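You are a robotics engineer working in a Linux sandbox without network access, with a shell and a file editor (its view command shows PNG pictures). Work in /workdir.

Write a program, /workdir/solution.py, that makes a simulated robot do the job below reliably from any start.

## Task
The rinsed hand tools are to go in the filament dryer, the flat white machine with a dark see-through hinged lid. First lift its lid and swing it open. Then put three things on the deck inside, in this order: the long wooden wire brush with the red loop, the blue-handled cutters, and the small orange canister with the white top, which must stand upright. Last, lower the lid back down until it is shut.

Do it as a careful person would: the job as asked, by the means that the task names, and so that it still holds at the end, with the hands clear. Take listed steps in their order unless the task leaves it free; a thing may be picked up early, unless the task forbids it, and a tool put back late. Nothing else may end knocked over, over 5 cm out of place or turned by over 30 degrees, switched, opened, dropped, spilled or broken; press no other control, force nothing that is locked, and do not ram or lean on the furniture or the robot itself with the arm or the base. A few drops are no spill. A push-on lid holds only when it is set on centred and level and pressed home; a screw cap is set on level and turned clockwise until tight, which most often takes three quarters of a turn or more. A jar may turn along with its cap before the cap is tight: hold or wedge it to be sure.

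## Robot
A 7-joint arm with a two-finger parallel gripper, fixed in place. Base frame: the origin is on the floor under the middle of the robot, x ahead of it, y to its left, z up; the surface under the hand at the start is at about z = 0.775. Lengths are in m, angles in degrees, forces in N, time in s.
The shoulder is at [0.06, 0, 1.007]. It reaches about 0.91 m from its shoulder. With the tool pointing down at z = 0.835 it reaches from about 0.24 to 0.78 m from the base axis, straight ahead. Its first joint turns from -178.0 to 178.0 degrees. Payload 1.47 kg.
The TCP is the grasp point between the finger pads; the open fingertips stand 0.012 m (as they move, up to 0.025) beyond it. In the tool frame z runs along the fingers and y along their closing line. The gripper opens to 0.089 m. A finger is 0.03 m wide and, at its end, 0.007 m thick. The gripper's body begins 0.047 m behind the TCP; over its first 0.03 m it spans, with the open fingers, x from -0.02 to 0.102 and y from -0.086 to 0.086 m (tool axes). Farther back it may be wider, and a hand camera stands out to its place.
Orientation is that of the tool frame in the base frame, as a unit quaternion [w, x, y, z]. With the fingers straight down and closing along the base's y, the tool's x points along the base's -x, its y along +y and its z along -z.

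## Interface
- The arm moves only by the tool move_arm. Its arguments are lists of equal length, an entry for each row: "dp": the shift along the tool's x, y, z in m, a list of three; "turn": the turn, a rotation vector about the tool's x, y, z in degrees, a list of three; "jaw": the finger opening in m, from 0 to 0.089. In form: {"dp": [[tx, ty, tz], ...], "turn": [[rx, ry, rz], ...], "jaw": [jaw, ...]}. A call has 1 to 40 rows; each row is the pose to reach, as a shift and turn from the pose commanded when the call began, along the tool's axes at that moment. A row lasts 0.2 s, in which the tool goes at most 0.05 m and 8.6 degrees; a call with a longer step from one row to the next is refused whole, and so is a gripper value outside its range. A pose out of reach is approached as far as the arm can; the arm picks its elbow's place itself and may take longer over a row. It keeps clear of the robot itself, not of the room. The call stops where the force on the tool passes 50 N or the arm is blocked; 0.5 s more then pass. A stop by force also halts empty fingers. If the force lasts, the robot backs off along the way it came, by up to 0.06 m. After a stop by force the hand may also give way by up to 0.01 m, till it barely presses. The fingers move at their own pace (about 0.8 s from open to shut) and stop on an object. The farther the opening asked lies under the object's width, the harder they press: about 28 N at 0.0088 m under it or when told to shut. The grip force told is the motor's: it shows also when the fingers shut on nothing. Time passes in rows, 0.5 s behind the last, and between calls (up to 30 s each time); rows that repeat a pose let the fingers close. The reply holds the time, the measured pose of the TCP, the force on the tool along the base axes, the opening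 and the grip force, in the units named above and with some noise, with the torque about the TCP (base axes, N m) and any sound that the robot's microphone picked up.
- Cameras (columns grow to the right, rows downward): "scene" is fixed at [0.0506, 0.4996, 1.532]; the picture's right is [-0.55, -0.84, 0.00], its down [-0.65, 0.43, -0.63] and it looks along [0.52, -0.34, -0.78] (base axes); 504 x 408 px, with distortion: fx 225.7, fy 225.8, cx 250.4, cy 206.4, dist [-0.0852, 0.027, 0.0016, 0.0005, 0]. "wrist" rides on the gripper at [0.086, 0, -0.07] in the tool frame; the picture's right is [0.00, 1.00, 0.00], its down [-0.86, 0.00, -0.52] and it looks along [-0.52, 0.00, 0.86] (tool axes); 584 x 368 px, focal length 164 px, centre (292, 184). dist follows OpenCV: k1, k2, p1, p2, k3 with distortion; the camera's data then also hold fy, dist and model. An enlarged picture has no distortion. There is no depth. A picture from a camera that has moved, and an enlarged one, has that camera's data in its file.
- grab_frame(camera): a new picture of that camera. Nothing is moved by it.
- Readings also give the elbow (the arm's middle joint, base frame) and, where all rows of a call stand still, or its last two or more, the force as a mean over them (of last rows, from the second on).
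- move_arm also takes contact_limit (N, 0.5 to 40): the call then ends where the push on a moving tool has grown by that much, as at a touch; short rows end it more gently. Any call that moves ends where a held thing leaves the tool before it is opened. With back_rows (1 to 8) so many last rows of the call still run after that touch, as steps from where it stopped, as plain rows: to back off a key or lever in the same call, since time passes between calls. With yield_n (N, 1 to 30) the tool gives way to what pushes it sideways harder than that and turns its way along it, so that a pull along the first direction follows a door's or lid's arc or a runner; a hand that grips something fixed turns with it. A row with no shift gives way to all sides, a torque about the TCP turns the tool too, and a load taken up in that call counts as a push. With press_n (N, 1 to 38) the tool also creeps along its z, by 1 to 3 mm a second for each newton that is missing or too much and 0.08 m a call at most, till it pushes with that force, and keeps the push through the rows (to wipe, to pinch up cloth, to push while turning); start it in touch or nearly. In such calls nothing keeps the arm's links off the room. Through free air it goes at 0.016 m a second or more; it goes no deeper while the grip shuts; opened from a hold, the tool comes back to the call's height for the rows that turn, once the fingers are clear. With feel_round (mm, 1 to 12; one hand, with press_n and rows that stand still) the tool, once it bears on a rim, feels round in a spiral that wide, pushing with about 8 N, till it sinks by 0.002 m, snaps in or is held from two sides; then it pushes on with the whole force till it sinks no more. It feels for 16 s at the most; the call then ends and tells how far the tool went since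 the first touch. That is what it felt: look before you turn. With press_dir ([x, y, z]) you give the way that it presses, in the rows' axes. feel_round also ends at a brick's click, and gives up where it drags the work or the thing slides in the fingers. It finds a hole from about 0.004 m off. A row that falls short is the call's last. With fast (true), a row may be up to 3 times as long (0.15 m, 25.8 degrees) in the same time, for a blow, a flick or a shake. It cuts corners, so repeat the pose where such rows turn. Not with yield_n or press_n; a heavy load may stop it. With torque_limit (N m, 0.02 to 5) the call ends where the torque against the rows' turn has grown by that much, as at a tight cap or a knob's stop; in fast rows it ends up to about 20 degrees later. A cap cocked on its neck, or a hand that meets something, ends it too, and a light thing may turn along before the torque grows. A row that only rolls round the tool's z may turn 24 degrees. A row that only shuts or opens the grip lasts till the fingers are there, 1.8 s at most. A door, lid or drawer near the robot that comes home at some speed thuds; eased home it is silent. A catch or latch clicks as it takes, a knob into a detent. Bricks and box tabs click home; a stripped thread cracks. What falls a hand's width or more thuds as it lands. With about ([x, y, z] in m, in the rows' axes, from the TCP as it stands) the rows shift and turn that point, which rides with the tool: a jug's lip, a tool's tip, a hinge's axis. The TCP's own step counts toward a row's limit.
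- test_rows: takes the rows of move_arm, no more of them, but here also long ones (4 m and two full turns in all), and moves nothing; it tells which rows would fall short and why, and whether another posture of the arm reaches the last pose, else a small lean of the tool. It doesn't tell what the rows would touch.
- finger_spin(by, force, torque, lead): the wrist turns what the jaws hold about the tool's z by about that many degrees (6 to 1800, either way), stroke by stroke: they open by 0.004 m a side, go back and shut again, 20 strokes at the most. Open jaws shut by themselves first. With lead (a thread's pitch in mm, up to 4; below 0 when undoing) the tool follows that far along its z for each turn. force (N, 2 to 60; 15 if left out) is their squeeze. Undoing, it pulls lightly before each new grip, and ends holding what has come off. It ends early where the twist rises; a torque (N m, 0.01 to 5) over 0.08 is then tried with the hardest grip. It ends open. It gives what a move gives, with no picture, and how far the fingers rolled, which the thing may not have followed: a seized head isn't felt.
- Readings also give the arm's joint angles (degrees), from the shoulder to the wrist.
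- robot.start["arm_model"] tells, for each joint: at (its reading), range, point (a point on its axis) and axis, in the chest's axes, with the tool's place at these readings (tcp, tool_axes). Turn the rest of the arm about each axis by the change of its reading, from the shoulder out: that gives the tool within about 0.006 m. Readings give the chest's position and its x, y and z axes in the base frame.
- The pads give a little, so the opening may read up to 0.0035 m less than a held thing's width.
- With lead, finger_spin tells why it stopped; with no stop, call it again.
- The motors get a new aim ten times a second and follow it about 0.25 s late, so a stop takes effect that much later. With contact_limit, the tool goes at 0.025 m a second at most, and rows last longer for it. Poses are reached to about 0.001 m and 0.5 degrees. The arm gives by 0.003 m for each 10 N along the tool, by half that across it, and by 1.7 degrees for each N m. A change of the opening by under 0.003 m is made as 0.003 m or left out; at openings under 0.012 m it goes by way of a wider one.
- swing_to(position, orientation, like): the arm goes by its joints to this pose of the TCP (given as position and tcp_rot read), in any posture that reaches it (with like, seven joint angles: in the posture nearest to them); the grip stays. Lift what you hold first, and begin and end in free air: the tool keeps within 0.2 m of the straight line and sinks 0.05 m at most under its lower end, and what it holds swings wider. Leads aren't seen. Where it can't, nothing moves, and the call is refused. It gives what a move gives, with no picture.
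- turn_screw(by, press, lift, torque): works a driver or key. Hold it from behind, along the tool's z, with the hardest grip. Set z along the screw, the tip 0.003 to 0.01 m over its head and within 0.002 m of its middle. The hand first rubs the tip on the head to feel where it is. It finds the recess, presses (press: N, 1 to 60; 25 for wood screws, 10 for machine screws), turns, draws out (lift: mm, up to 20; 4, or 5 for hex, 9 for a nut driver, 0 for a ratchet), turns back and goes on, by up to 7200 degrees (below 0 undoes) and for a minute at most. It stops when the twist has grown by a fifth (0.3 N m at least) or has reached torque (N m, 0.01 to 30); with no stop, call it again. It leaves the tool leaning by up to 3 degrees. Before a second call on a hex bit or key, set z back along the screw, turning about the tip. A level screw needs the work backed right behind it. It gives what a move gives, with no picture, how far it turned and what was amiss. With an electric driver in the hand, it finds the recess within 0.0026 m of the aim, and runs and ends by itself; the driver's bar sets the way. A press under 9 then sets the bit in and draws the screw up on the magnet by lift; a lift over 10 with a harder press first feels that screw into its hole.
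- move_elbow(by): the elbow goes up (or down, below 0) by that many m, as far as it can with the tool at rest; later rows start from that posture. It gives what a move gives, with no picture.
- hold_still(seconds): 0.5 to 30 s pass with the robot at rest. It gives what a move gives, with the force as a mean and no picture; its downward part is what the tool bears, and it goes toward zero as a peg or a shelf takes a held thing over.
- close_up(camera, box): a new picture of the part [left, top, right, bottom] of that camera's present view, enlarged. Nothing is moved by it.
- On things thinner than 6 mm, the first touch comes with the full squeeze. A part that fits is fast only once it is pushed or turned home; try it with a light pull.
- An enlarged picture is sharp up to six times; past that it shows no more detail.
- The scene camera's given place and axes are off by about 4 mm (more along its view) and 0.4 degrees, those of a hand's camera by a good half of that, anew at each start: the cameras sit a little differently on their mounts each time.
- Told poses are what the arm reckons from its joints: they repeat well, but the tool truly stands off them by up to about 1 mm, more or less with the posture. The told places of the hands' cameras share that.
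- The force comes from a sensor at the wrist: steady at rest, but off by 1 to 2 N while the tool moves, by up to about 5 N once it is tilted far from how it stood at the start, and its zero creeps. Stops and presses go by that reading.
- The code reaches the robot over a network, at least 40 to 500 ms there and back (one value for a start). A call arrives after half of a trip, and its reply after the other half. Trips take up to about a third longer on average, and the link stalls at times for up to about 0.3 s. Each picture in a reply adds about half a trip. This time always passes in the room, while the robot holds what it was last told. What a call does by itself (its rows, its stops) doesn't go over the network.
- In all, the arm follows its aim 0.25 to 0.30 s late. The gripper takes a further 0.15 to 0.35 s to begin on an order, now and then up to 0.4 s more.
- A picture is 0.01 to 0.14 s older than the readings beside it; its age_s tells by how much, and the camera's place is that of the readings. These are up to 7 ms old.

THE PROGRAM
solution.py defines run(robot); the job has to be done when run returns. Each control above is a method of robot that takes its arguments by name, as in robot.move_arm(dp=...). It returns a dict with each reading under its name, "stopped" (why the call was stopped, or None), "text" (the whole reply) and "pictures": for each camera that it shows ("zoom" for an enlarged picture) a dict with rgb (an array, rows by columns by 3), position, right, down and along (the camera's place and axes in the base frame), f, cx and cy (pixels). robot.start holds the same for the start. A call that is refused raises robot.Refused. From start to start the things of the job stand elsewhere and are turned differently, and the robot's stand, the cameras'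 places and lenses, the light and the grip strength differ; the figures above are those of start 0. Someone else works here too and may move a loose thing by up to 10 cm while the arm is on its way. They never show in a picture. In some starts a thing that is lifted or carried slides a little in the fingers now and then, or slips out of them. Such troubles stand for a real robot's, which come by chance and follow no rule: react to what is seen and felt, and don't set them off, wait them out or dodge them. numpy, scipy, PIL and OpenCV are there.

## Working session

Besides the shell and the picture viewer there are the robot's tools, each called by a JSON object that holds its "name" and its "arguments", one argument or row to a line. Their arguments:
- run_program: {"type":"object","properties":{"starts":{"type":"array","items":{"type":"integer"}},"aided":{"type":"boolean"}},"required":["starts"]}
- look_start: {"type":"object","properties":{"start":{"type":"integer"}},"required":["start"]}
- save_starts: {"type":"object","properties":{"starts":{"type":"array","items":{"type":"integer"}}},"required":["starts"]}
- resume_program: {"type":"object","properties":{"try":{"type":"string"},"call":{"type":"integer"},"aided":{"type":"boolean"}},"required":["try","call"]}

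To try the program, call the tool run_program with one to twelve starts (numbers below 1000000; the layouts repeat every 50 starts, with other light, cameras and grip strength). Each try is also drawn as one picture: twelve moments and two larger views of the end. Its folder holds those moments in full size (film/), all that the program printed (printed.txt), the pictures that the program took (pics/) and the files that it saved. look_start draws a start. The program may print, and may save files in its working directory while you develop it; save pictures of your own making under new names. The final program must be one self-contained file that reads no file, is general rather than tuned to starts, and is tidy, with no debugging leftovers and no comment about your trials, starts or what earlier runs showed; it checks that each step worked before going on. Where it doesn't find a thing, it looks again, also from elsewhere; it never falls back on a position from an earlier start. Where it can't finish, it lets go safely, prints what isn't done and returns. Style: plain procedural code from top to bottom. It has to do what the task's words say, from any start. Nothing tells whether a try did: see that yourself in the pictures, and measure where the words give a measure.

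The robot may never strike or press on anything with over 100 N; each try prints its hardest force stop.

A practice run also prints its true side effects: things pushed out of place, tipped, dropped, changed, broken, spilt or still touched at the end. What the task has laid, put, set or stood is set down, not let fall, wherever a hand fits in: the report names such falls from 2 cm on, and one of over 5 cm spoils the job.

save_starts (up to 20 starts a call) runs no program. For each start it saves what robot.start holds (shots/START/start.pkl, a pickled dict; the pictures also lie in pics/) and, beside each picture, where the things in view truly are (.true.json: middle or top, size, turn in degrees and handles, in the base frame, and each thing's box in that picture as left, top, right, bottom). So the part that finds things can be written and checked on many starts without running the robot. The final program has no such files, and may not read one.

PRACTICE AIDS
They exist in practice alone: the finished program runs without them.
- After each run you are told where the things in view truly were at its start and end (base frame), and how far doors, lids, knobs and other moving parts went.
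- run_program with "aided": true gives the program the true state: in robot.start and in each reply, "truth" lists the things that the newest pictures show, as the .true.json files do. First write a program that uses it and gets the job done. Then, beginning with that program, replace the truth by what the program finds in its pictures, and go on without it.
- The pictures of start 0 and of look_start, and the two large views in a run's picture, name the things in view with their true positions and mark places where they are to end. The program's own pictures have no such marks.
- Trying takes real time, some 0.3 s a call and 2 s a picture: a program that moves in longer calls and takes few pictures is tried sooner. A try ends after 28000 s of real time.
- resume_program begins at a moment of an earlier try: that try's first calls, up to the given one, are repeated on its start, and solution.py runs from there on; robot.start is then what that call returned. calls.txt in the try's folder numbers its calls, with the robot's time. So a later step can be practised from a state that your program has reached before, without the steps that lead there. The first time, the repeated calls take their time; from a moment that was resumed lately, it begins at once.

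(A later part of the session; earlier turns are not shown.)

```bash
cd /workdir; sh lg.sh 018; cat runs/018_start50/log.txt | head -150; wc src/*.py
```

```text
== runs/018_start50 Not done: the brush is not on the deck
| H | bru 2,0,40,-10,0,0,-80 c5.9 w14 drawn14 low1 | bru 0,0,30,-10,0,0,-80 c1.3 w14 NOTCARRIED#67 z0.926 left (bru 0.72 tilt157 ERR 21mm 178deg) no way to pick inf no way to pick inf no way to pick inf no way to pick inf no way to pick inf no way to pick inf no way to pick inf no way to pick inf no way to pick inf no way to pick inf no way to pick inf no way to pick inf no way to pick inf no way to pick inf
== runs/018_start51 Done: the three things are in the dryer and its lid is shut.
| H | bru 2,0,30,-5,0,0,-80 c4.8 w26 drawn13 STOP low7 | bru 2,0,20,-5,0,0,-80 c4.7 w25 drawn24 low0 | bru 0,0,30,-5,0,0,-60 c0.7 w16 low0 off1 wall29 | cut 3,180,20,0,0,0,-40 c1.7 w11 low-2 off2 wall21 | can 8,180,30,0,0,0,-20 c1.3 w44 low4 off2 wall27 | H lid1.0 lid-0.1
== runs/018_start52 Done: the three things are in the dryer and its lid is shut.
| H | bru 2,0,30,-5,0,0,-80 c4.8 w26 drawn25 low0 | bru 0,0,30,0,0,0,-80 c0.6 w16 low0 off0 wall28 | cut 0,180,30,-5,0,0,0 c2.1 w0 FAILED#87 z0.8054 | cut 3,180,0,0,0,0,0 c1.1 w11 low12 off1 wall18 | can 7,0,-20,0,0,0,0 c1.1 w44 low-1 off2 wall29 | H lid1.0 lid0.1
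== runs/018_start53 Done: the three things are in the dryer and its lid is shut.
| H | bru 2,0,30,-10,0,-30,-40 c5.6 w14 drawn14 low3 | bru 0,0,30,0,0,0,-20 c0.3 w16 low0 off0 wall29 | cut 3,0,0,0,0,0,-60 c2.4 w11 low-2 off2 wall19 | can 0,0,40,0,0,0,-20 c1.3 w44 low0 off1 wall55 | H lid1.0 lid0.5
== runs/018_start55 Done: the three things are in the dryer and its lid is shut.
| H | bru 2,180,-10,5,0,0,-40 c4.4 w26 drawn23 low1 | bru 0,0,20,0,0,0,-40 c0.3 w0 FAILED#54 z0.804 | bru 0,180,20,0,0,0,-20 c0.6 w16 low0 off1 wall31 | cut 3,0,-10,0,0,0,0 c1.6 w11 FAILED#86 z0.857 left | cut 3,0,-10,0,0,0,0 c1.6 w11 low-2 off3 wall18 | can 0,0,50,0,0,0,-20 c1.3 w44 low-1 off1 wall51 | H lid1.0 lid-0.5
== runs/018_start56 Done: the three things are in the dryer and its lid is shut.
| H | bru 2,0,20,-5,0,0,-60 c4.5 w26 drawn24 low0 | bru 0,0,20,0,0,0,-60 c0.5 w16 low0 off1 wall30 | cut 3,180,10,-5,0,0,-80 c2.0 w12 low-2 off0 wall19 | can 2,0,40,0,0,0,0 c0.9 w44 low-1 off0 wall43 | H lid1.0 lid-0.1
== runs/018_start58 Done: the three things are in the dryer and its lid is shut.
| H | bru 2,0,30,-5,0,0,-80 c5.1 w26 drawn25 low0 | bru 0,0,30,-5,0,0,-60 c0.6 w3 low2 off74 wall-23 | bru 0,0,30,0,0,0,0 c0.3 w16 low-1 off2 wall27 | cut 3,180,0,0,0,0,-40 c2.0 w12 low2 off0 wall20 | can 1,180,-20,0,0,0,0 c1.3 w44 low-2 off2 wall26 | H lid1.0 lid0.1
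== runs/018_start60 Done: the three things are in the dryer and its lid is shut.
| H | bru 2,180,0,0,0,0,0 c4.0 w24 drawn21 low0 | bru 0,180,20,0,0,0,0 c0.1 w16 NOTCARRIED#56 z0.9289 left | bru 0,180,20,0,0,0,0 c0.1 w16 low4 off1 wall32 | cut 3,180,10,0,0,0,0 c1.2 w11 low-2 off2 wall19 | can 6,180,50,0,0,0,0 c1.0 w44 low1 off5 wall51 | H lid1.0 lid-1.2
== runs/018_start65 Done: the three things are in the dryer and its lid is shut.
| H | bru 2,180,-10,5,0,0,-40 c4.4 w25 drawn22 low0 | bru 0,0,20,0,0,0,-40 c0.3 w16 low10 LEFT off17 wall13 | bru 0,0,30,0,0,0,0 c0.2 w16 low0 off3 wall31 | cut 3,0,-30,0,0,0,0 c2.0 w11 FAILED#95 z0.8688 left | cut 3,0,10,0,0,0,25 c1.7 w12 FAILED#108 z0.848 left | cut 3,0,10,0,0,0,25 c1.9 w12 low4 off1 wall19 | can 1,0,-20,0,0,0,0 c1.5 w44 low16 off2 wall22 | H lid1.0 lid-0.1
== runs/018_start67 Done: the three things are in the dryer and its lid is shut.
| H | bru 2,0,20,-5,0,-30,-40 c5.9 w26 drawn13 low7 | bru 0,0,20,0,0,0,-20 c0.2 w16 low0 off2 wall30 | cut 0,0,10,0,0,0,0 c1.1 w0 FAILED#74 z0.8025 | cut 0,0,10,0,0,0,-20 c1.2 w11 low-1 off0 wall20 | can 8,180,20,0,0,0,0 c1.0 w44 low-2 off1 wall22 | H lid1.0 lid0.3
== runs/018_start71 Done: the three things are in the dryer and its lid is shut.
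| H | bru 2,180,-10,5,0,0,-40 c4.4 w26 drawn24 low-1 | bru 0,0,20,0,0,0,-40 c0.3 w16 low1 off4 wall25 | cut 0,0,10,0,0,0,0 c1.6 w11 low3 off2 wall17 | can 3,0,40,0,0,0,-60 c1.1 w44 low0 off3 wall52 | H lid1.0 lid0.4
== runs/018_start89 Done: the three things are in the dryer and its lid is shut.
| H | bru 2,180,-10,5,0,0,-40 c4.4 w26 drawn21 low2 | bru 0,0,20,0,0,0,-40 c0.3 w16 low0 off3 wall29 | cut 3,180,30,0,0,0,0 c1.4 w11 low0 off6 wall22 | can 2,0,40,0,0,0,-40 c1.1 w44 low-2 off5 wall42 | H lid1.0 lid-1.2
guesses [(([0.4745, 0.3017, 0.83  ]), (0.541587)), (([ 0.5842, -0.518 ,  0.83  ]), (0.4233876)), (([ 0.6498, -0.4819,  0.83  ]), (0.3859722))]
shot 1 view_shut_dryer #4
shut dryer [(0.80080247), (0.5155594)]
   dryer err [0.0013 0.0003 0.    ] yaw 44.24 lid -0.0
obstacle 0.1 [ 0.2337  0.5679 -0.052 ] 0.99
obstacle 0.1 [ 0.4358  0.5687 -0.052 ] 0.99
obstacle 0.1 [ 0.0321  0.551  -0.052 ] 0.94
obstacle 0.1 [ 0.3503 -0.2581 -0.052 ] 0.94
obstacle 0.04 [ 0.0068  0.4038 -0.052 ] 0.76
obstacle 0.1 [ 0.0637 -0.3189 -0.052 ] 0.98
obstacle 0.1 [ 0.3538 -0.2593 -0.052 ] 0.85
   swing off [-6.  0.  6. -0. -0.  0.  0.] at [ 48.   3.   0.  90. -15.  84.  79.]
shot 2 view_shut_dryer #6
shut dryer [(0.7753746), (0.5566671)]
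   dryer err [0.0013 0.0006 0.    ] yaw 45.26 lid -0.0
   dryer err [0.0017 0.0005 0.    ] yaw 44.75 lid -0.0
camera [-0.     -0.0013 -0.0004]
shot 3 overview #8
obstacle 0.1 [ 0.239   0.5645 -0.052 ] 0.99
obstacle 0.1 [ 0.2489  0.7643 -0.052 ] 0.97
obstacle 0.1 [ 0.4372  0.5645 -0.052 ] 0.94
obstacle 0.04 [ 0.0112  0.3997 -0.052 ] 0.85
   brush 0.94 rest 0 at [ 0.335   0.4847 -0.044 ] yaw 132 | true [ 0.3317  0.4846 -0.044 ] tilt 5 ERR 3mm -3deg
   cutters 1.00 rest 0 at [ 0.2465  0.2885 -0.047 ] yaw 101 | true [ 0.2463  0.2874 -0.047 ] tilt 0 ERR 1mm 0deg
   canister 0.95 rest 0 at [ 0.4149  0.2633 -0.026 ] yaw 0 | true [ 0.4144  0.2644 -0.026 ] tilt 0 ERR 1mm 0deg
shot 4 overview #10
obstacle 0.1 [ 0.2489  0.7695 -0.052 ] 0.99
obstacle 0.1 [ 0.2388  0.5693 -0.052 ] 0.99
obstacle 0.1 [ 0.4407  0.5678 -0.052 ] 0.98
obstacle 0.1 [ 0.4481  0.7653 -0.052 ] 0.91
obstacle 0.1 [ 0.0439  0.7538 -0.052 ] 0.9
obstacle 0.1 [ 0.2416  0.9688 -0.052 ] 0.9
   brush 0.88 rest 0 at [ 0.3357  0.486  -0.044 ] yaw 131 | true [ 0.3317  0.4846 -0.044 ] tilt 5 ERR 4mm -4deg
   cutters 0.79 rest 0 at [ 0.2463  0.2901 -0.047 ] yaw 101 | true [ 0.2463  0.2874 -0.047 ] tilt 0 ERR 3mm -0deg
   canister 0.97 rest 0 at [ 0.415  0.265 -0.026] yaw 0 | true [ 0.4144  0.2644 -0.026 ] tilt 0 ERR 1mm 0deg
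handle way (([-1.  ,  0.  ,  0.  ,  0.15]), (0.0), (1.4724555915463404))
  27.2 #16 handle gripped | p [0.6079, 0.4089, 0.8949] F [-4.3, -3.2, 1.3] w 0.0117 q [37, 50, 0, 55, 0, 76, 82] lid -0.0 [0.406, 0.208, 0.827] 
  30.9 #17 lid 15.0 give [-0.0006 -0.0004 -0.0002] | p [0.5902, 0.3916, 0.9654] F [-2.1, -1.0, -2.5] w 0.0112 q [36, 38, 0, 64, 0, 75, 81] lid 14.6 [0.406, 0.208, 0.827] 
  34.5 #18 lid 30.0 give [-0.001  -0.0007 -0.0004] | p [0.5598, 0.3611, 1.0298] F [0.9, 1.0, -1.2] w 0.0117 q [36, 25, 0, 74, 1, 76, 81] lid 29.7 [0.406, 0.208, 0.827] 
  38.2 #19 lid 45.0 give [-0.001  -0.0007 -0.0004] | p [0.5188, 0.3203, 1.0797] F [2.5, 1.0, 1.5] w 0.0117 q [35, 11, 0, 87, 1, 76, 79] lid 44.7 [0.406, 0.208, 0.827] 
  41.9 #20 lid 60.0 give [-0.0007 -0.0006 -0.    ] | p [0.4696, 0.2713, 1.113] F [2.7, 0.3, 1.3] w 0.0117 q [33, -5, -1, 101, 2, 75, 77] lid 59.8 [0.406, 0.208, 0.827] 
  45.6 #21 lid 75.0 give [-0.0004 -0.0008  0.0002] | p [0.4169, 0.2184, 1.1256] F [1.5, -0.6, -1.2] w 0.0117 q [32, -20, -2, 114, 2, 76, 75] lid 74.8 [0.406, 0.208, 0.827] 
  48.4 #22 lid 86.0 give [-0.0003 -0.0009  0.0001] | p [0.3773, 0.1791, 1.1279] F [1.5, 0.2, 5.4] w 0.0112 q [31, -31, -3, 123, 2, 76, 73] lid 87.0 [0.406, 0.209, 0.832] 
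  50.4 #23 lid 88.0 give [-0.0003 -0.0011  0.0008] | p [0.3703, 0.1719, 1.127] F [2.1, 0.5, 5.7] w 0.0112 q [32, -34, -4, 125, 2, 76, 74] lid 89.3 [0.406, 0.21, 0.833] 
  55.7 #26 handle left | p [0.3596, 0.1624, 1.1806] F [-0.1, 0.4, -0.5] w 0.0889 q [31, -33, -4, 115, 2, 85, 73] lid 89.3 [0.407, 0.21, 0.833] 
shot 5 look_at_deck #30
deck 0.8532981
   dryer err [-0.0003  0.0001  0.    ] yaw 44.75 lid 89.3
   brush none | true [ 0.3315  0.4843 -0.044 ] tilt 5
   cutters none | true [ 0.2461  0.2871 -0.047 ] tilt 0
   canister none | true [ 0.4142  0.264  -0.026 ] tilt 0
   swing off [-1. -3.  6. -0. -6. -3. -1.] at [  84.   80.  -80.   48.  117.   84. -100.]
pick brush [  2.   0.  40. -10.   0.   0. -80.] [ 84.4145  80.0479 -80.      47.7024 116.7221  84.2367 -99.5848] 5.931775133446874
shot 6 pick_up #36
   brush 0.94 rest 0 at [ 0.3321  0.485  -0.044 ] yaw 134 | true [ 0.3315  0.4843 -0.044 ] tilt 5 ERR 1mm -1deg
   now 5.758684110213956
  79.0 #39 down [0. 0. 0.] | p [0.3484, 0.7352, 0.8077] F [-0.1, -0.1, 0.0] w 0.046 q [81, 83, -69, 44, 112, 78, -106] lid 89.3 [0.407, 0.21, 0.833] 
  81.0 #40 gripped | p [0.3488, 0.7353, 0.8097] F [0.2, 0.3, 2.9] w 0.0141 q [81, 83, -69, 44, 112, 78, -106] lid 89.3 [0.407, 0.21, 0.833] 
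  86.1 #41 drawn | p [0.4215, 0.6601, 0.8149] F [0.0, 0.0, -0.5] w 0.0141 q [80, 80, -72, 57, 113, 87, -116] lid 89.3 [0.407, 0.21, 0.833] 
  86.1 #41 pick over | p [0.4215, 0.6601, 0.8149] F [0.0, 0.0, -0.5] w 0.0141 q [80, 80, -72, 57, 113, 87, -116] lid 89.3 [0.407, 0.21, 0.833] 
  87.6 #42 lowered 0.0013 | p [0.4218, 0.6602, 0.809] F [0.0, -0.1, 0.7] w 0.0141 q [80, 81, -72, 57, 113, 87, -117] lid 89.3 [0.407, 0.21, 0.833] stopped in row 5: the force on the tool changed by as much as was aske
shot 7 overview #50
obstacle 0.1 [ 0.0361  0.5514 -0.052 ] 0.96
   brush 0.94 rest 0 at [ 0.3344  0.3818 -0.044 ] yaw 134 | true [ 0.3333  0.3811 -0.046 ] tilt 0 ERR 1mm -1deg
   cutters 0.98 rest 0 at [ 0.2465  0.2883 -0.047 ] yaw 101 | true [ 0.2461  0.2871 -0.047 ] tilt 0 ERR 1mm -0deg
   canister 1.00 rest 0 at [ 0.4145  0.2638 -0.026 ] yaw 0 | true [ 0.4142  0.264  -0.026 ] tilt 0 ERR 0mm 0deg
   swing off [-1. -2.  6. -1. -6. -2. -0.] at [ 81.  79. -80.  43. 106.  85. -98.]
pick brush [  0.   0.  30. -10.   0.   0. -80.] [ 81.3267  78.5494 -80.      43.0003 105.7899  85.3119 -98.4867] 1.2559195973402315
shot 8 pick_up #57
   brush 0.92 rest 0 at [ 0.3329  0.3822 -0.044 ] yaw 134 | true [ 0.3333  0.3811 -0.046 ] tilt 0 ERR 1mm -1deg
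   now 1.1926553662845147
 115.1 #60 down [ 0.0006 -0.0001  0.0017] | p [0.3734, 0.7104, 0.81] F [0.1, 0.0, 1.0] w 0.046 q [83, 80, -69, 47, 100, 77, -104] lid 89.3 [0.407, 0.21, 0.833] stopped in row 6: the force on the tool changed by as much as was aske
 116.5 #61 gripped | p [0.3729, 0.7118, 0.8142] F [-0.3, -0.2, 5.7] w 0.0143 q [83, 80, -70, 47, 100, 77, -103] lid 89.3 [0.407, 0.21, 0.833] 
 118.9 #62 lifted | p [0.3722, 0.7105, 0.8928] F [0.0, 0.0, -0.5] w 0.0143 q [81, 74, -70, 43, 95, 82, -98] lid 89.3 [0.407, 0.21, 0.833] 
place 0.051876514895406595 [ 45.2007  33.3234   0.      77.1082 -20.5407  91.8045 138.8749] [0.01  0.01  0.008]
   via [0.4816 0.6636 0.8998] [ 78.  68. -59.  47.  68.  66. -48.] 122.0
   via [0.5572 0.6321 0.9337] [ 75.  62. -47.  51.  41.  50.   2.] 123.8
   via [0.3398 0.7103 0.9127] [ 87.  60. -34.  47.  13.  62.  43.] 125.4
   via [0.1496 0.7236 0.9337] [101.  59. -23.  42. -11.  75.  84.] 127.7
   via [0.3978 0.5455 0.9237] [ 73.  46. -11.  60. -16.  84. 111.] 128.9
 128.9 #67 not carried | p [0.2655, 0.6636, 0.926] F [3.0, 0.6, -1.2] w 0.0 q [90, 54, -18, 49, -14, 79, 96] lid 89.3 [0.407, 0.21, 0.833] the held thing left the tool; the commanded pose is now the measured o
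shot 9 overview #72
obstacle 0.1 [ 0.4416  0.5655 -0.052 ] 0.99
obstacle 0.1 [ 0.4478  0.7618 -0.052 ] 0.97
   brush 0.72 rest 1 at [ 0.1546  0.4769 -0.039 ] yaw 15 | true [ 0.1711  0.4645 -0.015 ] tilt 157 ERR 21mm 178deg
   cutters 0.93 rest 0 at [ 0.2461  0.2881 -0.047 ] yaw 101 | true [ 0.2461  0.2871 -0.047 ] tilt 0 ERR 1mm 0deg
   canister 0.99 rest 0 at [ 0.4146  0.2635 -0.026 ] yaw 0 | true [ 0.4142  0.264  -0.026 ] tilt 0 ERR 1mm 0deg
no way to pick inf
shot 10 overview #74
obstacle 0.1 [ 0.2387  0.5653 -0.052 ] 1.0
obstacle 0.1 [ 0.0361  0.5556 -0.052 ] 1.0
obstacle 0.1 [ 0.0399  0.9518 -0.052 ] 0.88
   brush 0.85 rest 1 at [ 0.1694  0.4701 -0.039 ] yaw 15 | true [ 0.1711  0.4645 -0.015 ] tilt 157 ERR 6mm 178deg
   cutters 1.00 rest 0 at [ 0.2452  0.2882 -0.047 ] yaw 101 | true [ 0.2461  0.2871 -0.047 ] tilt 0 ERR 1mm -0deg
   canister none | true [ 0.4142  0.264  -0.026 ] tilt 0
no way to pick inf
shot 11 overview #76
obstacle 0.1 [ 0.2389  0.5649 -0.052 ] 1.0
   brush 0.80 rest 1 at [ 0.1672  0.4709 -0.039 ] yaw 14 | true [ 0.1711  0.4645 -0.015 ] tilt 157 ERR 7mm 177deg
   cutters 1.00 rest 0 at [ 0.2449  0.2883 -0.047 ] yaw 101 | true [ 0.2461  0.2871 -0.047 ] tilt 0 ERR 2mm 0deg
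   canister none | true [ 0.4142  0.264  -0.026 ] tilt 0
no way to pick inf
shot 12 overview #78
obstacle 0.1 [ 0.2381  0.9653 -0.052 ] 0.9
   brush 0.82 rest 1 at [ 0.1669  0.4712 -0.039 ] yaw 15 | true [ 0.1711  0.4645 -0.015 ] tilt 157 ERR 8mm 178deg
   cutters 1.00 rest 0 at [ 0.2457  0.2879 -0.047 ] yaw 101 | true [ 0.2461  0.2871 -0.047 ] tilt 0 ERR 1mm -0deg
   canister none | true [ 0.4142  0.264  -0.026 ] tilt 0
no way to pick inf
shot 13 overview #80
obstacle 0.1 [ 0.2392  0.5658 -0.052 ] 1.0
   brush 0.79 rest 1 at [ 0.1671  0.4717 -0.039 ] yaw 15 | true [ 0.1711  0.4645 -0.015 ] tilt 157 ERR 8mm 178deg
   cutters 1.00 rest 0 at [ 0.2458  0.2879 -0.047 ] yaw 101 | true [ 0.2461  0.2871 -0.047 ] tilt 0 ERR 1mm -0deg
   canister none | true [ 0.4142  0.264  -0.026 ] tilt 0
no way to pick inf
shot 14 overview #82
obstacle 0.1 [ 0.2361  0.965  -0.052 ] 0.9
   brush 0.83 rest 1 at [ 0.1682  0.4705 -0.039 ] yaw 14 | true [ 0.1711  0.4645 -0.015 ] tilt 157 ERR 7mm 177deg
   cutters 1.00 rest 0 at [ 0.2457  0.2884 -0.047 ] yaw 101 | true [ 0.2461  0.2871 -0.047 ] tilt 0 ERR 1mm 0deg
   canister none | true [ 0.4142  0.264  -0.026 ] tilt 0
no way to pick inf
shot 15 overview #84
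   brush 0.76 rest 1 at [ 0.1672  0.4711 -0.039 ] yaw 15 | true [ 0.1711  0.4645 -0.015 ] tilt 157 ERR 8mm 178deg
   cutters 1.00 rest 0 at [ 0.2456  0.2885 -0.047 ] yaw 101 | true [ 0.2461  0.2871 -0.047 ] tilt 0 ERR 2mm 0deg
   canister none | true [ 0.4142  0.264  -0.026 ] tilt 0
no way to pick inf
shot 16 overview #86
   brush 0.79 rest 1 at [ 0.1664  0.4716 -0.039 ] yaw 15 | true [ 0.1711  0.4645 -0.015 ] tilt 157 ERR 9mm 178deg
   cutters 0.99 rest 0 at [ 0.2453  0.2881 -0.047 ] yaw 101 | true [ 0.2461  0.2871 -0.047 ] tilt 0 ERR 1mm 0deg
   canister none | true [ 0.4142  0.264  -0.026 ] tilt 0
no way to pick inf
shot 17 overview #88
obstacle 0.1 [ 0.2379  0.9659 -0.052 ] 0.9
   brush 0.80 rest 1 at [ 0.1683  0.4709 -0.039 ] yaw 15 | true [ 0.1711  0.4645 -0.015 ] tilt 157 ERR 7mm 178deg
   cutters 1.00 rest 0 at [ 0.2461  0.2886 -0.047 ] yaw 101 | true [ 0.2461  0.2871 -0.047 ] tilt 0 ERR 2mm 0deg
   canister none | true [ 0.4142  0.264  -0.026 ] tilt 0
no way to pick inf
shot 18 overview #90
obstacle 0.1 [ 0.239   0.5648 -0.052 ] 1.0
   brush 0.84 rest 1 at [ 0.1671  0.4706 -0.039 ] yaw 14 | true [ 0.1711  0.4645 -0.015 ] tilt 157 ERR 7mm 177deg
   cutters 1.00 rest 0 at [ 0.2456  0.2879 -0.047 ] yaw 101 | true [ 0.2461  0.2871 -0.047 ] tilt 0 ERR 1mm -0deg
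   canister none | true [ 0.4142  0.264  -0.026 ] tilt 0
no way to pick inf
shot 19 overview #92
   brush 0.80 rest 1 at [ 0.1681  0.4711 -0.039 ] yaw 15 | true [ 0.1711  0.4645 -0.015 ] tilt 157 ERR 7mm 178deg
   cutters 1.00 rest 0 at [ 0.2454  0.2886 -0.047 ] yaw 101 | true [ 0.2461  0.2871 -0.047 ] tilt 0 ERR 2mm 0deg
   canister none | true [ 0.4142  0.264  -0.026 ] tilt 0
no way to pick inf
shot 20 overview #94
   brush 0.83 rest 1 at [ 0.1672  0.4715 -0.039 ] yaw 15 | true [ 0.1711  0.4645 -0.015 ] tilt 157 ERR 8mm 178deg
   cutters 1.00 rest 0 at [ 0.2455  0.2878 -0.047 ] yaw 101 | true [ 0.2461  0.2871 -0.047 ] tilt 0 ERR 1mm 0deg
   92   643  5108 src/a2_looks.py
  152   904  6701 src/a_kin.py
  266  1599 12758 src/b_move.py
  204  1100  9135 src/c_find.py
   42   263  2129 src/c_truth.py
  387  2282 17920 src/d_job.py
   49   359  3105 src/dbg.py
   42   326  2003 src/head.py
  112   777  6121 src/v_match.py
 1346  8253 64980 total
```

```bash
cd /workdir; cat src/head.py src/a_kin.py src/b_move.py
```

```text
"""Open the filament dryer, lay the brush, the cutters and the canister on its deck, shut it.

Lengths are in m and angles in degrees. A pose is a point p and a matrix R whose columns are axes.
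"""
from itertools import product
from types import SimpleNamespace

import cv2
import numpy as np
from scipy.spatial.transform import Rotation

X, Y, UP = np.eye(3)
BENCH = 0.775                       # height of the bench top
JAW_OPEN = 0.089
STRETCHED = 27.0                    # elbow angle at which the arm is as good as straight
SWIVELS = (-80, -60, -40, -20, 0, 25)   # third-joint angles that are tried for each pose
CAMERA = np.array([0.086, 0, -0.07])    # wrist camera in the tool frame
POLE = (-0.1, 0.165)                # the scene camera's pole on the robot's stand

# The dryer's own frame lies on the hinge: x towards the handle, y along the hinge, z up.
HINGE_HEIGHT = 0.052
HANDLE = np.array([0.285, 0, 0.06])
DECK = np.array([0.13, 0, 0.003])  # middle of the deck's top
INSIDE = 0.117                      # half the room inside the lid's walls
LID_OPEN = 88.0
LID_SUNK = 76.0                     # as far as the open lid sinks back when the deck is loaded
LID_LEANING = 83.0                  # where the open jaws find the handle anywhere between the two

# Colours by hue, the hue's tolerance, least saturation and least brightness.
HUES = {"red": (0, 13, 0.45, 0.25), "orange": (30, 9, 0.76, 0.35), "wood": (34, 12, 0.22, 0.45),
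        "brass": (43, 7, 0.6, 0.2), "yellow": (54, 9, 0.52, 0.25),
        "green": (140, 35, 0.38, 0.2), "blue": (220, 16, 0.42, 0.35)}
WOOD = np.array([0.86, 0.715, 0.53])    # the bench top's colour in neutral light
FOUND = 0.6                         # least likeness at which a thing counts as seen
CLEAR = 0.7                         # likeness from which no better sighting is sought
UNKNOWN = 0.25                      # how well a hidden point counts as fitting any colour


class Unfinished(Exception):
    """A step that could not be done."""


# ---------------------------------------------------------------- geometry

def turn(axis, degrees):
    """Rotation matrix about an axis; an array of angles gives a stack of matrices."""
    return Rotation.from_rotvec(np.multiply.outer(np.radians(degrees), axis)).as_matrix()


def heading(yaw):
    return np.array([np.cos(np.radians(yaw)), np.sin(np.radians(yaw)), 0.0])


def yaw_of(R):
    return np.degrees(np.arctan2(R[1, 0], R[0, 0]))


def wrap(degrees):
    return (degrees + 180) % 360 - 180


def rotation_vector(R):
    return Rotation.from_matrix(R).as_rotvec()


def hand_axes(yaw, lean=0.0, roll=0.0):
    """Tool axes: pointing down with the camera towards yaw, then tipped towards the camera's
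    side by lean (about the closing line), then rolled about the level line of yaw."""
    return turn(UP, yaw) @ turn(X, roll) @ turn(Y, -lean) @ np.diag([1.0, -1.0, -1.0])


# ---------------------------------------------------------------- arm model

def load_arm(start):
    model, chest = start["arm_model"], np.array(start["chest position"])
    axes = np.array(model["axis"])
    axes /= np.linalg.norm(axes, axis=1, keepdims=True)
    cross = np.cross(np.eye(3), axes[:, None])
    low, high = np.array(model["range"]).T
    return SimpleNamespace(at=np.array(model["at"]), low=low, high=high, axes=axes, cross=cross,
                           points=np.array(model["point"]) + chest, tcp=np.array(model["tcp"]) + chest,
                           tool=Rotation.from_matrix(np.array(model["tool_axes"]).T).as_matrix())


def forward(arm, q):
    """TCP, tool axes, joint points and joint axes for each row of joint angles."""
    angle = np.radians(np.atleast_2d(q) - arm.at)[:, :, None, None]
    turns = np.eye(3) + np.sin(angle) * arm.cross + (1 - np.cos(angle)) * (arm.cross @ arm.cross)
    R, shift = np.tile(np.eye(3), (len(angle), 1, 1)), np.zeros((len(angle), 3))
    points, axes = [], []
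    for j in range(7):
        points.append(R @ arm.points[j] + shift)
        axes.append(R @ arm.axes[j])
        R = R @ turns[:, j]
        shift = points[-1] - R @ arm.points[j]
    return R @ arm.tcp + shift, R @ arm.tool, np.stack(points, 1), np.stack(axes, 1)


def inverse(arm, p, R, q, rounds, keep_swivel=False):
    """Joint angles for the poses by least joint motion from q (as the robot follows rows), and
    which of them are reached. With keep_swivel the third joint, which swings the elbow, stays."""
    q = np.array(q, float)
    for _ in range(rounds):
        tcp, tool, points, axes = forward(arm, q)
        error = np.hstack([p - tcp, 0.3 * rotation_vector(R @ tool.transpose(0, 2, 1))])
        J = np.concatenate([np.cross(axes, tcp[:, None] - points), 0.3 * axes], 2)
        if keep_swivel:
            J[:, 2] = 0
        step = (J @ np.linalg.solve(J.transpose(0, 2, 1) @ J + 5e-5 * np.eye(6), error[..., None]))[..., 0]
        q += np.degrees(step * np.minimum(1, 0.4 / (np.abs(step).max(1, keepdims=True) + 1e-9)))
        q[:, 3] = np.maximum(q[:, 3], STRETCHED)
    return q, np.linalg.norm(error, axis=1) < 5e-4


def postures(arm, p, R, swivel):
    """Joint angles for the poses with the third joint at swivel, and which of them are reached."""
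    offset = p - arm.points[0]
    bearing = np.degrees(np.arctan2(offset[:, 1], offset[:, 0]))
    hand_yaw = np.degrees(np.arctan2(R[:, 0, 1], -R[:, 1, 1]))
    q = np.zeros((len(p), 7))
    q[:] = 0, 35, 0, 80, 0, 70, 0
    q[:, 0], q[:, 2], q[:, 4], q[:, 6] = bearing - 0.7 * swivel, swivel, -0.5 * swivel, bearing - hand_yaw
    q, reached = inverse(arm, p, R, q, 14, keep_swivel=True)
    q[:, 6] = wrap(q[:, 6])
    return q, reached


def joint_room(arm, q):
    """Degrees left to the nearest joint stop or to the stretched elbow."""
    return np.minimum(np.minimum(q - arm.low, arm.high - q).min(1), 1.3 * (q[:, 3] - STRETCHED))


def arm_balls(arm, q):
    """Centres and radii of balls that cover the links, for each row of joint angles."""
    _, _, points, axes = forward(arm, q)
    shoulder, elbow, wrist = points[:, 1], points[:, 3], points[:, 4]
    forearm = wrist - 0.255 * axes[:, 4]
    balls = [(shoulder + a * axes[:, 2] + b * axes[:, 1], 0.056)
             for a, b in ((0, 0.08), (0.07, 0.07), (0.13, 0.03), (0.18, 0), (0.225, 0))]
    balls += [(elbow + b * axes[:, 3], 0.048) for b in (-0.09, -0.055, -0.015, 0.025)]
    balls += [(forearm + b * axes[:, 3], 0.048) for b in (-0.085, -0.045, 0)]
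    balls += [((elbow + forearm) / 2 - 0.095 * axes[:, 3], 0.045)]
    balls += [(wrist - a * axes[:, 4] + b * axes[:, 5], 0.047)
              for a, b in ((0.2, 0), (0.15, 0), (0.1, -0.02), (0.05, -0.04), (0, -0.045), (0, 0), (0, 0.03))]
    return np.stack([b[0] for b in balls], 1), np.array([b[1] for b in balls])


def hand_balls(jaw):
    """Balls (x, y, z, radius in the tool frame) that cover the hand down to the finger roots."""
    balls = [(0, 0, -0.25, 0.045), (0, 0, -0.21, 0.045), (0, 0, -0.17, 0.045),
             (0.09, 0, -0.078, 0.024), (0.06, 0, -0.115, 0.016), (-0.042, 0, -0.105, 0.024)]
    for side in (-1, 1):
        balls += [(0, side * 0.014, -0.13, 0.038), (0, side * 0.026, -0.1, 0.03), (0, side * 0.028, -0.072, 0.026),
                  (0, side * (0.028 + jaw / 2), -0.056, 0.016), (0, side * (0.009 + jaw / 2), -0.032, 0.012)]
    return np.array(balls)


def finger_tip(jaw):
    """How far the fingertips stand beyond the TCP at an opening."""
    return 0.0255 - 2.7 * (jaw - 0.019) ** 2


def finger_balls(jaw):
    return np.array([(x, side * (jaw / 2 + 0.004), finger_tip(jaw) - back, 0.005)
                     for side in (-1, 1) for x in (-0.011, 0, 0.011) for back in (0.005, 0.02)])


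def distance(solid, points):
    """Signed distance of points from a box, or from an upright cylinder (two half sizes)."""
    local = (points - solid.centre) @ solid.axes
    if len(solid.half) == 2:
        local = np.stack([np.hypot(local[..., 0], local[..., 1]), local[..., 2]], -1)
    outside = np.abs(local) - solid.half
    return np.linalg.norm(np.maximum(outside, 0), axis=-1) + np.minimum(outside.max(-1), 0)


def box(centre, axes, half):
    return SimpleNamespace(centre=np.array(centre), axes=axes, half=np.array(half))


def cylinder(x, y, bottom, radius, height):
    return box([x, y, bottom + height / 2], np.eye(3), [radius, height / 2])


def gap(solids, centres, radii):
    """Least gap between the solids and each row of balls."""
    least = np.full(len(centres), 1.0)
    for solid in solids:
        least = np.minimum(least, (distance(solid, centres) - radii).min(1))
    return least


def tool_gap(solids, p, R, balls):
    return gap(solids, p[:, None] + balls[:, :3] @ R.transpose(0, 2, 1), balls[:, 3])


# ---------------------------------------------------------------- the things and the room

def resting(patterns, axes, height, *grips, is_round=False):
    """A way to lie: how it looks, the thing's axes at yaw 0, its origin's height, and its grips. A grip
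    is a point (x, y, z), the direction of the part there, how far the pads turn the thing, and a cost."""
    return SimpleNamespace(patterns=patterns, axes=axes, height=height, grips=np.array(grips, float), is_round=is_round)


def shapes():
    """The three things, each in its own frame, with the balls that cover it and its ways to lie."""
    (label_up, label_down), (standing, toppled) = brush_patterns(), canister_patterns()
    brush = SimpleNamespace(
        name="brush", jaw=0.046, widths=(0.008, 0.034), rolls=(-15, -10, -5, 0, 5, 10, 15), lean_cost=0.0002,
        balls=np.vstack([chain([(-0.097, 0, 0), (0.099, 0, 0)], 0.008, 0.014),
                         chain([(0.05, -0.017, 0), (0.095, -0.017, 0)], 0.008, 0.014),
                         chain([(-0.075, -0.011, 0.003), (-0.055, -0.009, 0.003)], 0.007, 0.03)]),
        rests=[resting([label_up], np.eye(3), 0.008, (0.012, 0, 0, 0, 0, 0), (0.03, 0, 0, 0, 0, 0.4),
                       (-0.05, -0.002, 0, 0, -12, 4)),
               resting([label_down], turn(X, 168), 0.013, (0.012, 0, 0, 0, 0, 0), (0.03, 0, 0, 0, 0, 0.4),
                       (-0.05, -0.002, 0, 0, 12, 4))])
    cutters = SimpleNamespace(
        name="cutters", jaw=0.038, widths=(0.005, 0.02), rolls=(-5, 0, 5), lean_cost=0.0006,
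        balls=np.vstack([chain(cutters_handle(1), 0.005, 0.01), chain(cutters_handle(-1), 0.005, 0.01),
                         chain([(0.03, 0, 0), (0.055, 0, 0)], 0.007, 0.01)]),
        rests=[resting([cutters_pattern()], np.eye(3), 0.005, *[(-0.012, side * 0.03, 0, skew - side * 25.5, skew, abs(skew) / 15)
                                           for side in (1, -1) for skew in (0, -24, 24)])])
    canister = SimpleNamespace(
        name="canister", jaw=0.08, widths=(0.036, 0.05), rolls=(0,), lean_cost=0.0003,
        balls=np.array([(0.012 * np.cos(a), 0.012 * np.sin(a), z, 0.012) for a in np.arange(6) * np.pi / 3
                        for z in (-0.014, 0.014)]),
        rests=[resting(standing, np.eye(3), 0.026, *[(0, 0, 0.003, yaw, 0, 0) for yaw in range(0, 180, 20)], is_round=True),
               resting(toppled, turn(Y, 90), 0.022, (0, 0, 0, 0, 0, 0))])
    return brush, cutters, canister


def lying(shape, rest, x, y, floor, yaw):
    """A thing as it lies on a level floor."""
    return SimpleNamespace(shape=shape, rest=rest, floor=floor, yaw=yaw,
                           p=np.array([x, y, floor + rest.height]), R=turn(UP, yaw) @ rest.axes)


def placed(balls, p, R):
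    return np.column_stack([p + balls[:, :3] @ R.T, balls[:, 3]])


def ball_solids(balls):
    return [cylinder(x, y, z - r, r, 2 * r) for x, y, z, r in balls]


def lid_axes(dryer, angle):
    return dryer.R @ turn(Y, -np.asarray(angle, float))


def dryer_solids(dryer):
    return [box(dryer.p + dryer.R @ (0.13, 0, -0.027), dryer.R, (0.128, 0.125, 0.025)),
            box(dryer.p + dryer.R @ (0.286, 0, -0.02), dryer.R, (0.024, 0.125, 0.032))]


def lid_solids(dryer, angle):
    lid = lid_axes(dryer, angle)
    return [box(dryer.p + lid @ (0.13, 0, 0.04), lid, (0.125, 0.124, 0.041)),
            box(dryer.p + lid @ (0.272, 0, 0.06), lid, (0.019, 0.049, 0.006))]


def thing_solids(job, but=None):
    return [solid for thing in job.seen.values() if thing.shape is not but
            for solid in ball_solids(placed(thing.shape.balls, thing.p, thing.R))]


def room(job, lid=None):
    """Everything to keep off, apart from the bench top and the three things. With lid, the lid
    stands at that angle and its handle is left out. The open lid may have sunk back a little."""
    solids = job.stand + job.spools + job.bottles
    if job.dryer is None:
        return solids
    solids = solids + dryer_solids(job.dryer)
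    if lid is not None:
        return solids + lid_solids(job.dryer, lid)[:1]
    angles = {job.lid, min(job.lid, max(LID_SUNK, job.lid - job.sunk))}
    return solids + [solid for angle in angles for solid in lid_solids(job.dryer, angle)]


# ---------------------------------------------------------------- moving

def measured(job):
    w, x, y, z = job.reply["tcp_rot"]
    return np.array(job.reply["position"]), Rotation.from_quat([x, y, z, w]).as_matrix()


def note(job, reply, aim=None):
    """Take in a reply and keep track of the commanded pose. Tells whether the move ran to its end."""
    job.reply, job.q = reply, np.array(reply["joint angles"])
    whole = not reply["stopped"] and not any(key.startswith("out of reach") for key in reply)
    job.p, job.R = aim if whole and aim else measured(job)
    return whole


def glide(job, poses, step=0.03, **options):
    """Move the tool through the poses on straight lines."""
    rows, (p0, R0) = [], (job.p, job.R)
    for p, R in poses:
        twist = rotation_vector(R0.T @ R)
        count = int(max(np.linalg.norm(p - p0) / step, np.degrees(np.linalg.norm(twist)) / 6)) + 1
        rows += [(p0 + (p - p0) * t, R0 @ Rotation.from_rotvec(twist * t).as_matrix())
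                 for t in np.arange(1, count + 1) / count]
        p0, R0 = p, R
    for first in range(0, len(rows), 40):
        part = rows[first:first + 40]
        reply = job.robot.move_arm(dp=[(job.R.T @ (p - job.p)).tolist() for p, _ in part],
                                   turn=[np.degrees(rotation_vector(job.R.T @ R)).tolist() for _, R in part],
                                   jaw=[job.jaw] * len(part), **options)
        if not note(job, reply, part[-1]):
            return False
    return True


def set_jaw(job, opening):
    """Open or shut the fingers and give the width at which they stand."""
    job.jaw = float(opening)
    glide(job, [(job.p, job.R)])
    return job.reply["gripper_width"]


def bench_solid():
    return box((0, 0, BENCH - 1), np.eye(3), (5, 5, 1))


def route_gaps(job, q, solids):
    """For each row of joint angles, the gap of the links, that of the hand with its load, and how
    far the load is from hanging over the dryer's controls."""
    p, R, _, _ = forward(job.arm, q)
    balls = np.vstack([hand_balls(job.jaw), finger_balls(job.jaw)[::2], job.load])
    controls = [box(panel.centre, panel.axes, panel.half + UP) for panel in dryer_solids(job.dryer)[1:]] if len(job.load) else []
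    return np.column_stack([gap(solids, *arm_balls(job.arm, q)), tool_gap(solids, p, R, balls), tool_gap(controls, p, R, job.load)])


def levelled(job, q, goal):
    """Postures near q that carry the load as level as at the goal, and no higher than at either end."""
    p, R, _, _ = forward(job.arm, np.vstack([job.q, goal, q.reshape(-1, 7)]))
    p[2:, 2] = np.minimum(p[2:, 2], p[:2, 2].max())
    righted = Rotation.from_rotvec(np.cross(R[2:] @ R[1, 2], UP)).as_matrix() @ R[2:]
    return inverse(job.arm, p[2:], righted, q.reshape(-1, 7), 4)[0].reshape(q.shape)


def route(job, goal, low):
    """Joint waypoints to the goal posture that keep the arm, the hand and its load clear, or None."""
    solids = room(job) + thing_boxes(job) + [bench_solid()]
    ends = np.array([job.q, goal])
    wanted = np.minimum((0.035, 0.025, 0.015), route_gaps(job, ends, solids).min(0) - 0.002)
    t = np.linspace(0, 1, 9)[1:, None]
    middle = np.array([job.q + (goal - job.q) / 3, goal - (goal - job.q) / 3])
    spread, random = np.full((2, 7), 14.0), np.random.default_rng(0)
    tries = middle[None]
    for generation in range(9):
        tries = np.clip(levelled(job, tries, goal) if low else tries, job.arm.low + 4, job.arm.high - 4)
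        tries[..., 3] = np.maximum(tries[..., 3], STRETCHED + 4)
        corners = np.concatenate([np.tile(ends[0], (len(tries), 1, 1)), tries, np.tile(ends[1], (len(tries), 1, 1))], 1)
        q = corners[:, :-1, None] + np.diff(corners, axis=1)[:, :, None] * t
        lack = np.maximum(wanted - route_gaps(job, q.reshape(-1, 7), solids), 0).reshape(len(tries), -1)
        length = np.linalg.norm(np.diff(corners, axis=1) * (1, 1, 0.7, 1, 0.5, 0.7, 0.2), axis=2).sum(1)
        order = np.argsort(length + 2000 * lack.sum(1) + 20000 * lack.max(1))
        best, worst_lack = tries[order[0]], lack[order[0]].max()
        if worst_lack < 0.001 and (generation == 0 or generation >= 4):
            break
        if generation:
            middle, spread = tries[order[:12]].mean(0), tries[order[:12]].std(0) + 2
        tries = np.vstack([best[None], middle + spread * random.standard_normal((120, 2, 7))])
    if worst_lack > 0.012:
        return route(job, goal, False) if low else None
    return [*best, goal] if generation or low else [goal]


def thing_boxes(job, but=None):
    boxes = []
    for thing in job.seen.values():
        if thing.shape is not but:
            balls = thing.shape.balls
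            low, high = (balls[:, :3] - balls[:, 3:]).min(0), (balls[:, :3] + balls[:, 3:]).max(0)
            boxes.append(box(thing.p + thing.R @ (low + high) / 2, thing.R, (high - low) / 2))
    return boxes


def travel(job, goal):
    """Swing through free air to a posture, in legs short enough to follow the checked route."""
    corners = route(job, goal, low=len(job.load) > 0)
    if corners is None:
        return False
    for corner in corners:
        start = job.q
        legs = int(np.abs(corner - start)[:6].max() / 30) + 1
        for t in np.arange(1, legs + 1) / legs:
            q = start + (corner - start) * t
            p, R, _, _ = forward(job.arm, q)
            x, y, z, w = Rotation.from_matrix(R[0]).as_quat().tolist()
            try:
                reply = job.robot.swing_to(position=p[0].tolist(), orientation=[w, x, y, z], like=q.tolist())
            except job.robot.Refused as e:
                debug('refused', e)
                return False
            if len(job.load): debug('   via', p[0], np.round(q), reply['clock'])
            if not note(job, reply, (p[0], R[0])):
                return False
    debug_swing(job, q)
    return True


# ---------------------------------------------------------------- choosing among ways to move

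def shortfall(value, least, plenty):
    """Cost that grows from 0 at plenty to 1 at least, and is endless below that."""
    return np.where(value < least, np.inf, (np.maximum(plenty - value, 0) / (plenty - least)) ** 2)


def rate(job, stages, swivel):
    """Cost of each way through the stages, and the posture in which it begins. A stage holds the
    poses of all ways, and the solids that the links and the hand must miss there."""
    cost, ways = np.full(len(swivel), np.inf), np.arange(len(swivel))
    first, reached = postures(job.arm, stages[0].p, stages[0].R, swivel)
    q, worst = first, np.zeros((len(swivel), 3))
    for stage in stages:
        p, R = stage.p[ways], stage.R[ways]
        if stage is not stages[0]:
            q, reached = inverse(job.arm, p, R, q, 6)
        solids = stage.solids + [bench_solid()]
        worst = np.maximum(worst, np.column_stack([
            shortfall(np.where(reached, joint_room(job.arm, q), 0), 4, 25),
            2 * shortfall(gap(solids, *arm_balls(job.arm, q)), 0.012, 0.055),
            2 * shortfall(tool_gap(solids, p, R, hand_balls(stage.jaw)), 0.003, 0.025)]))
        fit = np.isfinite(worst).all(1)
        ways, q, worst = ways[fit], q[fit], worst[fit]
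        if not len(ways):
            return cost, first
    cost[ways] = worst.sum(1) + 0.003 * np.abs(swivel[ways])
    return cost, first


def stage(p, R, solids, jaw=JAW_OPEN):
    return SimpleNamespace(p=p + np.zeros((len(R), 3)), R=R, solids=solids, jaw=jaw)


def grid(*choices):
    """All combinations of the choices, as one array for each."""
    return np.array(list(product(*choices)), float).T


def effort(job, q):
    return 0.001 * np.abs(q - job.q)[:, :6].sum(1) + 0.0005 * np.abs(q - job.q)[:, 6]


def travel_to_best(job, cost, first):
    """Go to where the cheapest way that has a route begins, and give that way's index."""
    for way in np.argsort(cost)[:4]:
        if np.isfinite(cost[way]) and travel(job, first[way]):
            return way
    return None


def go_and_view(job, target, distance, yaws=range(0, 360, 30)):
    """Bring the wrist camera to look down on a point from that far, as squarely as it can."""
    yaw, slant, dip, swivel = grid(yaws, (-30, -15, 0, 15), (5, 20), SWIVELS)
    R = hand_axes(yaw, dip - slant + 10)
    eye = target + distance * (turn(UP, yaw) @ turn(Y, slant) @ UP)
    cost, first = rate(job, [stage(eye - R @ CAMERA, R, room(job) + thing_boxes(job))], swivel)
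    return travel_to_best(job, cost + effort(job, first) + 0.02 * np.abs(slant) + 0.01 * dip, first) is not None
```

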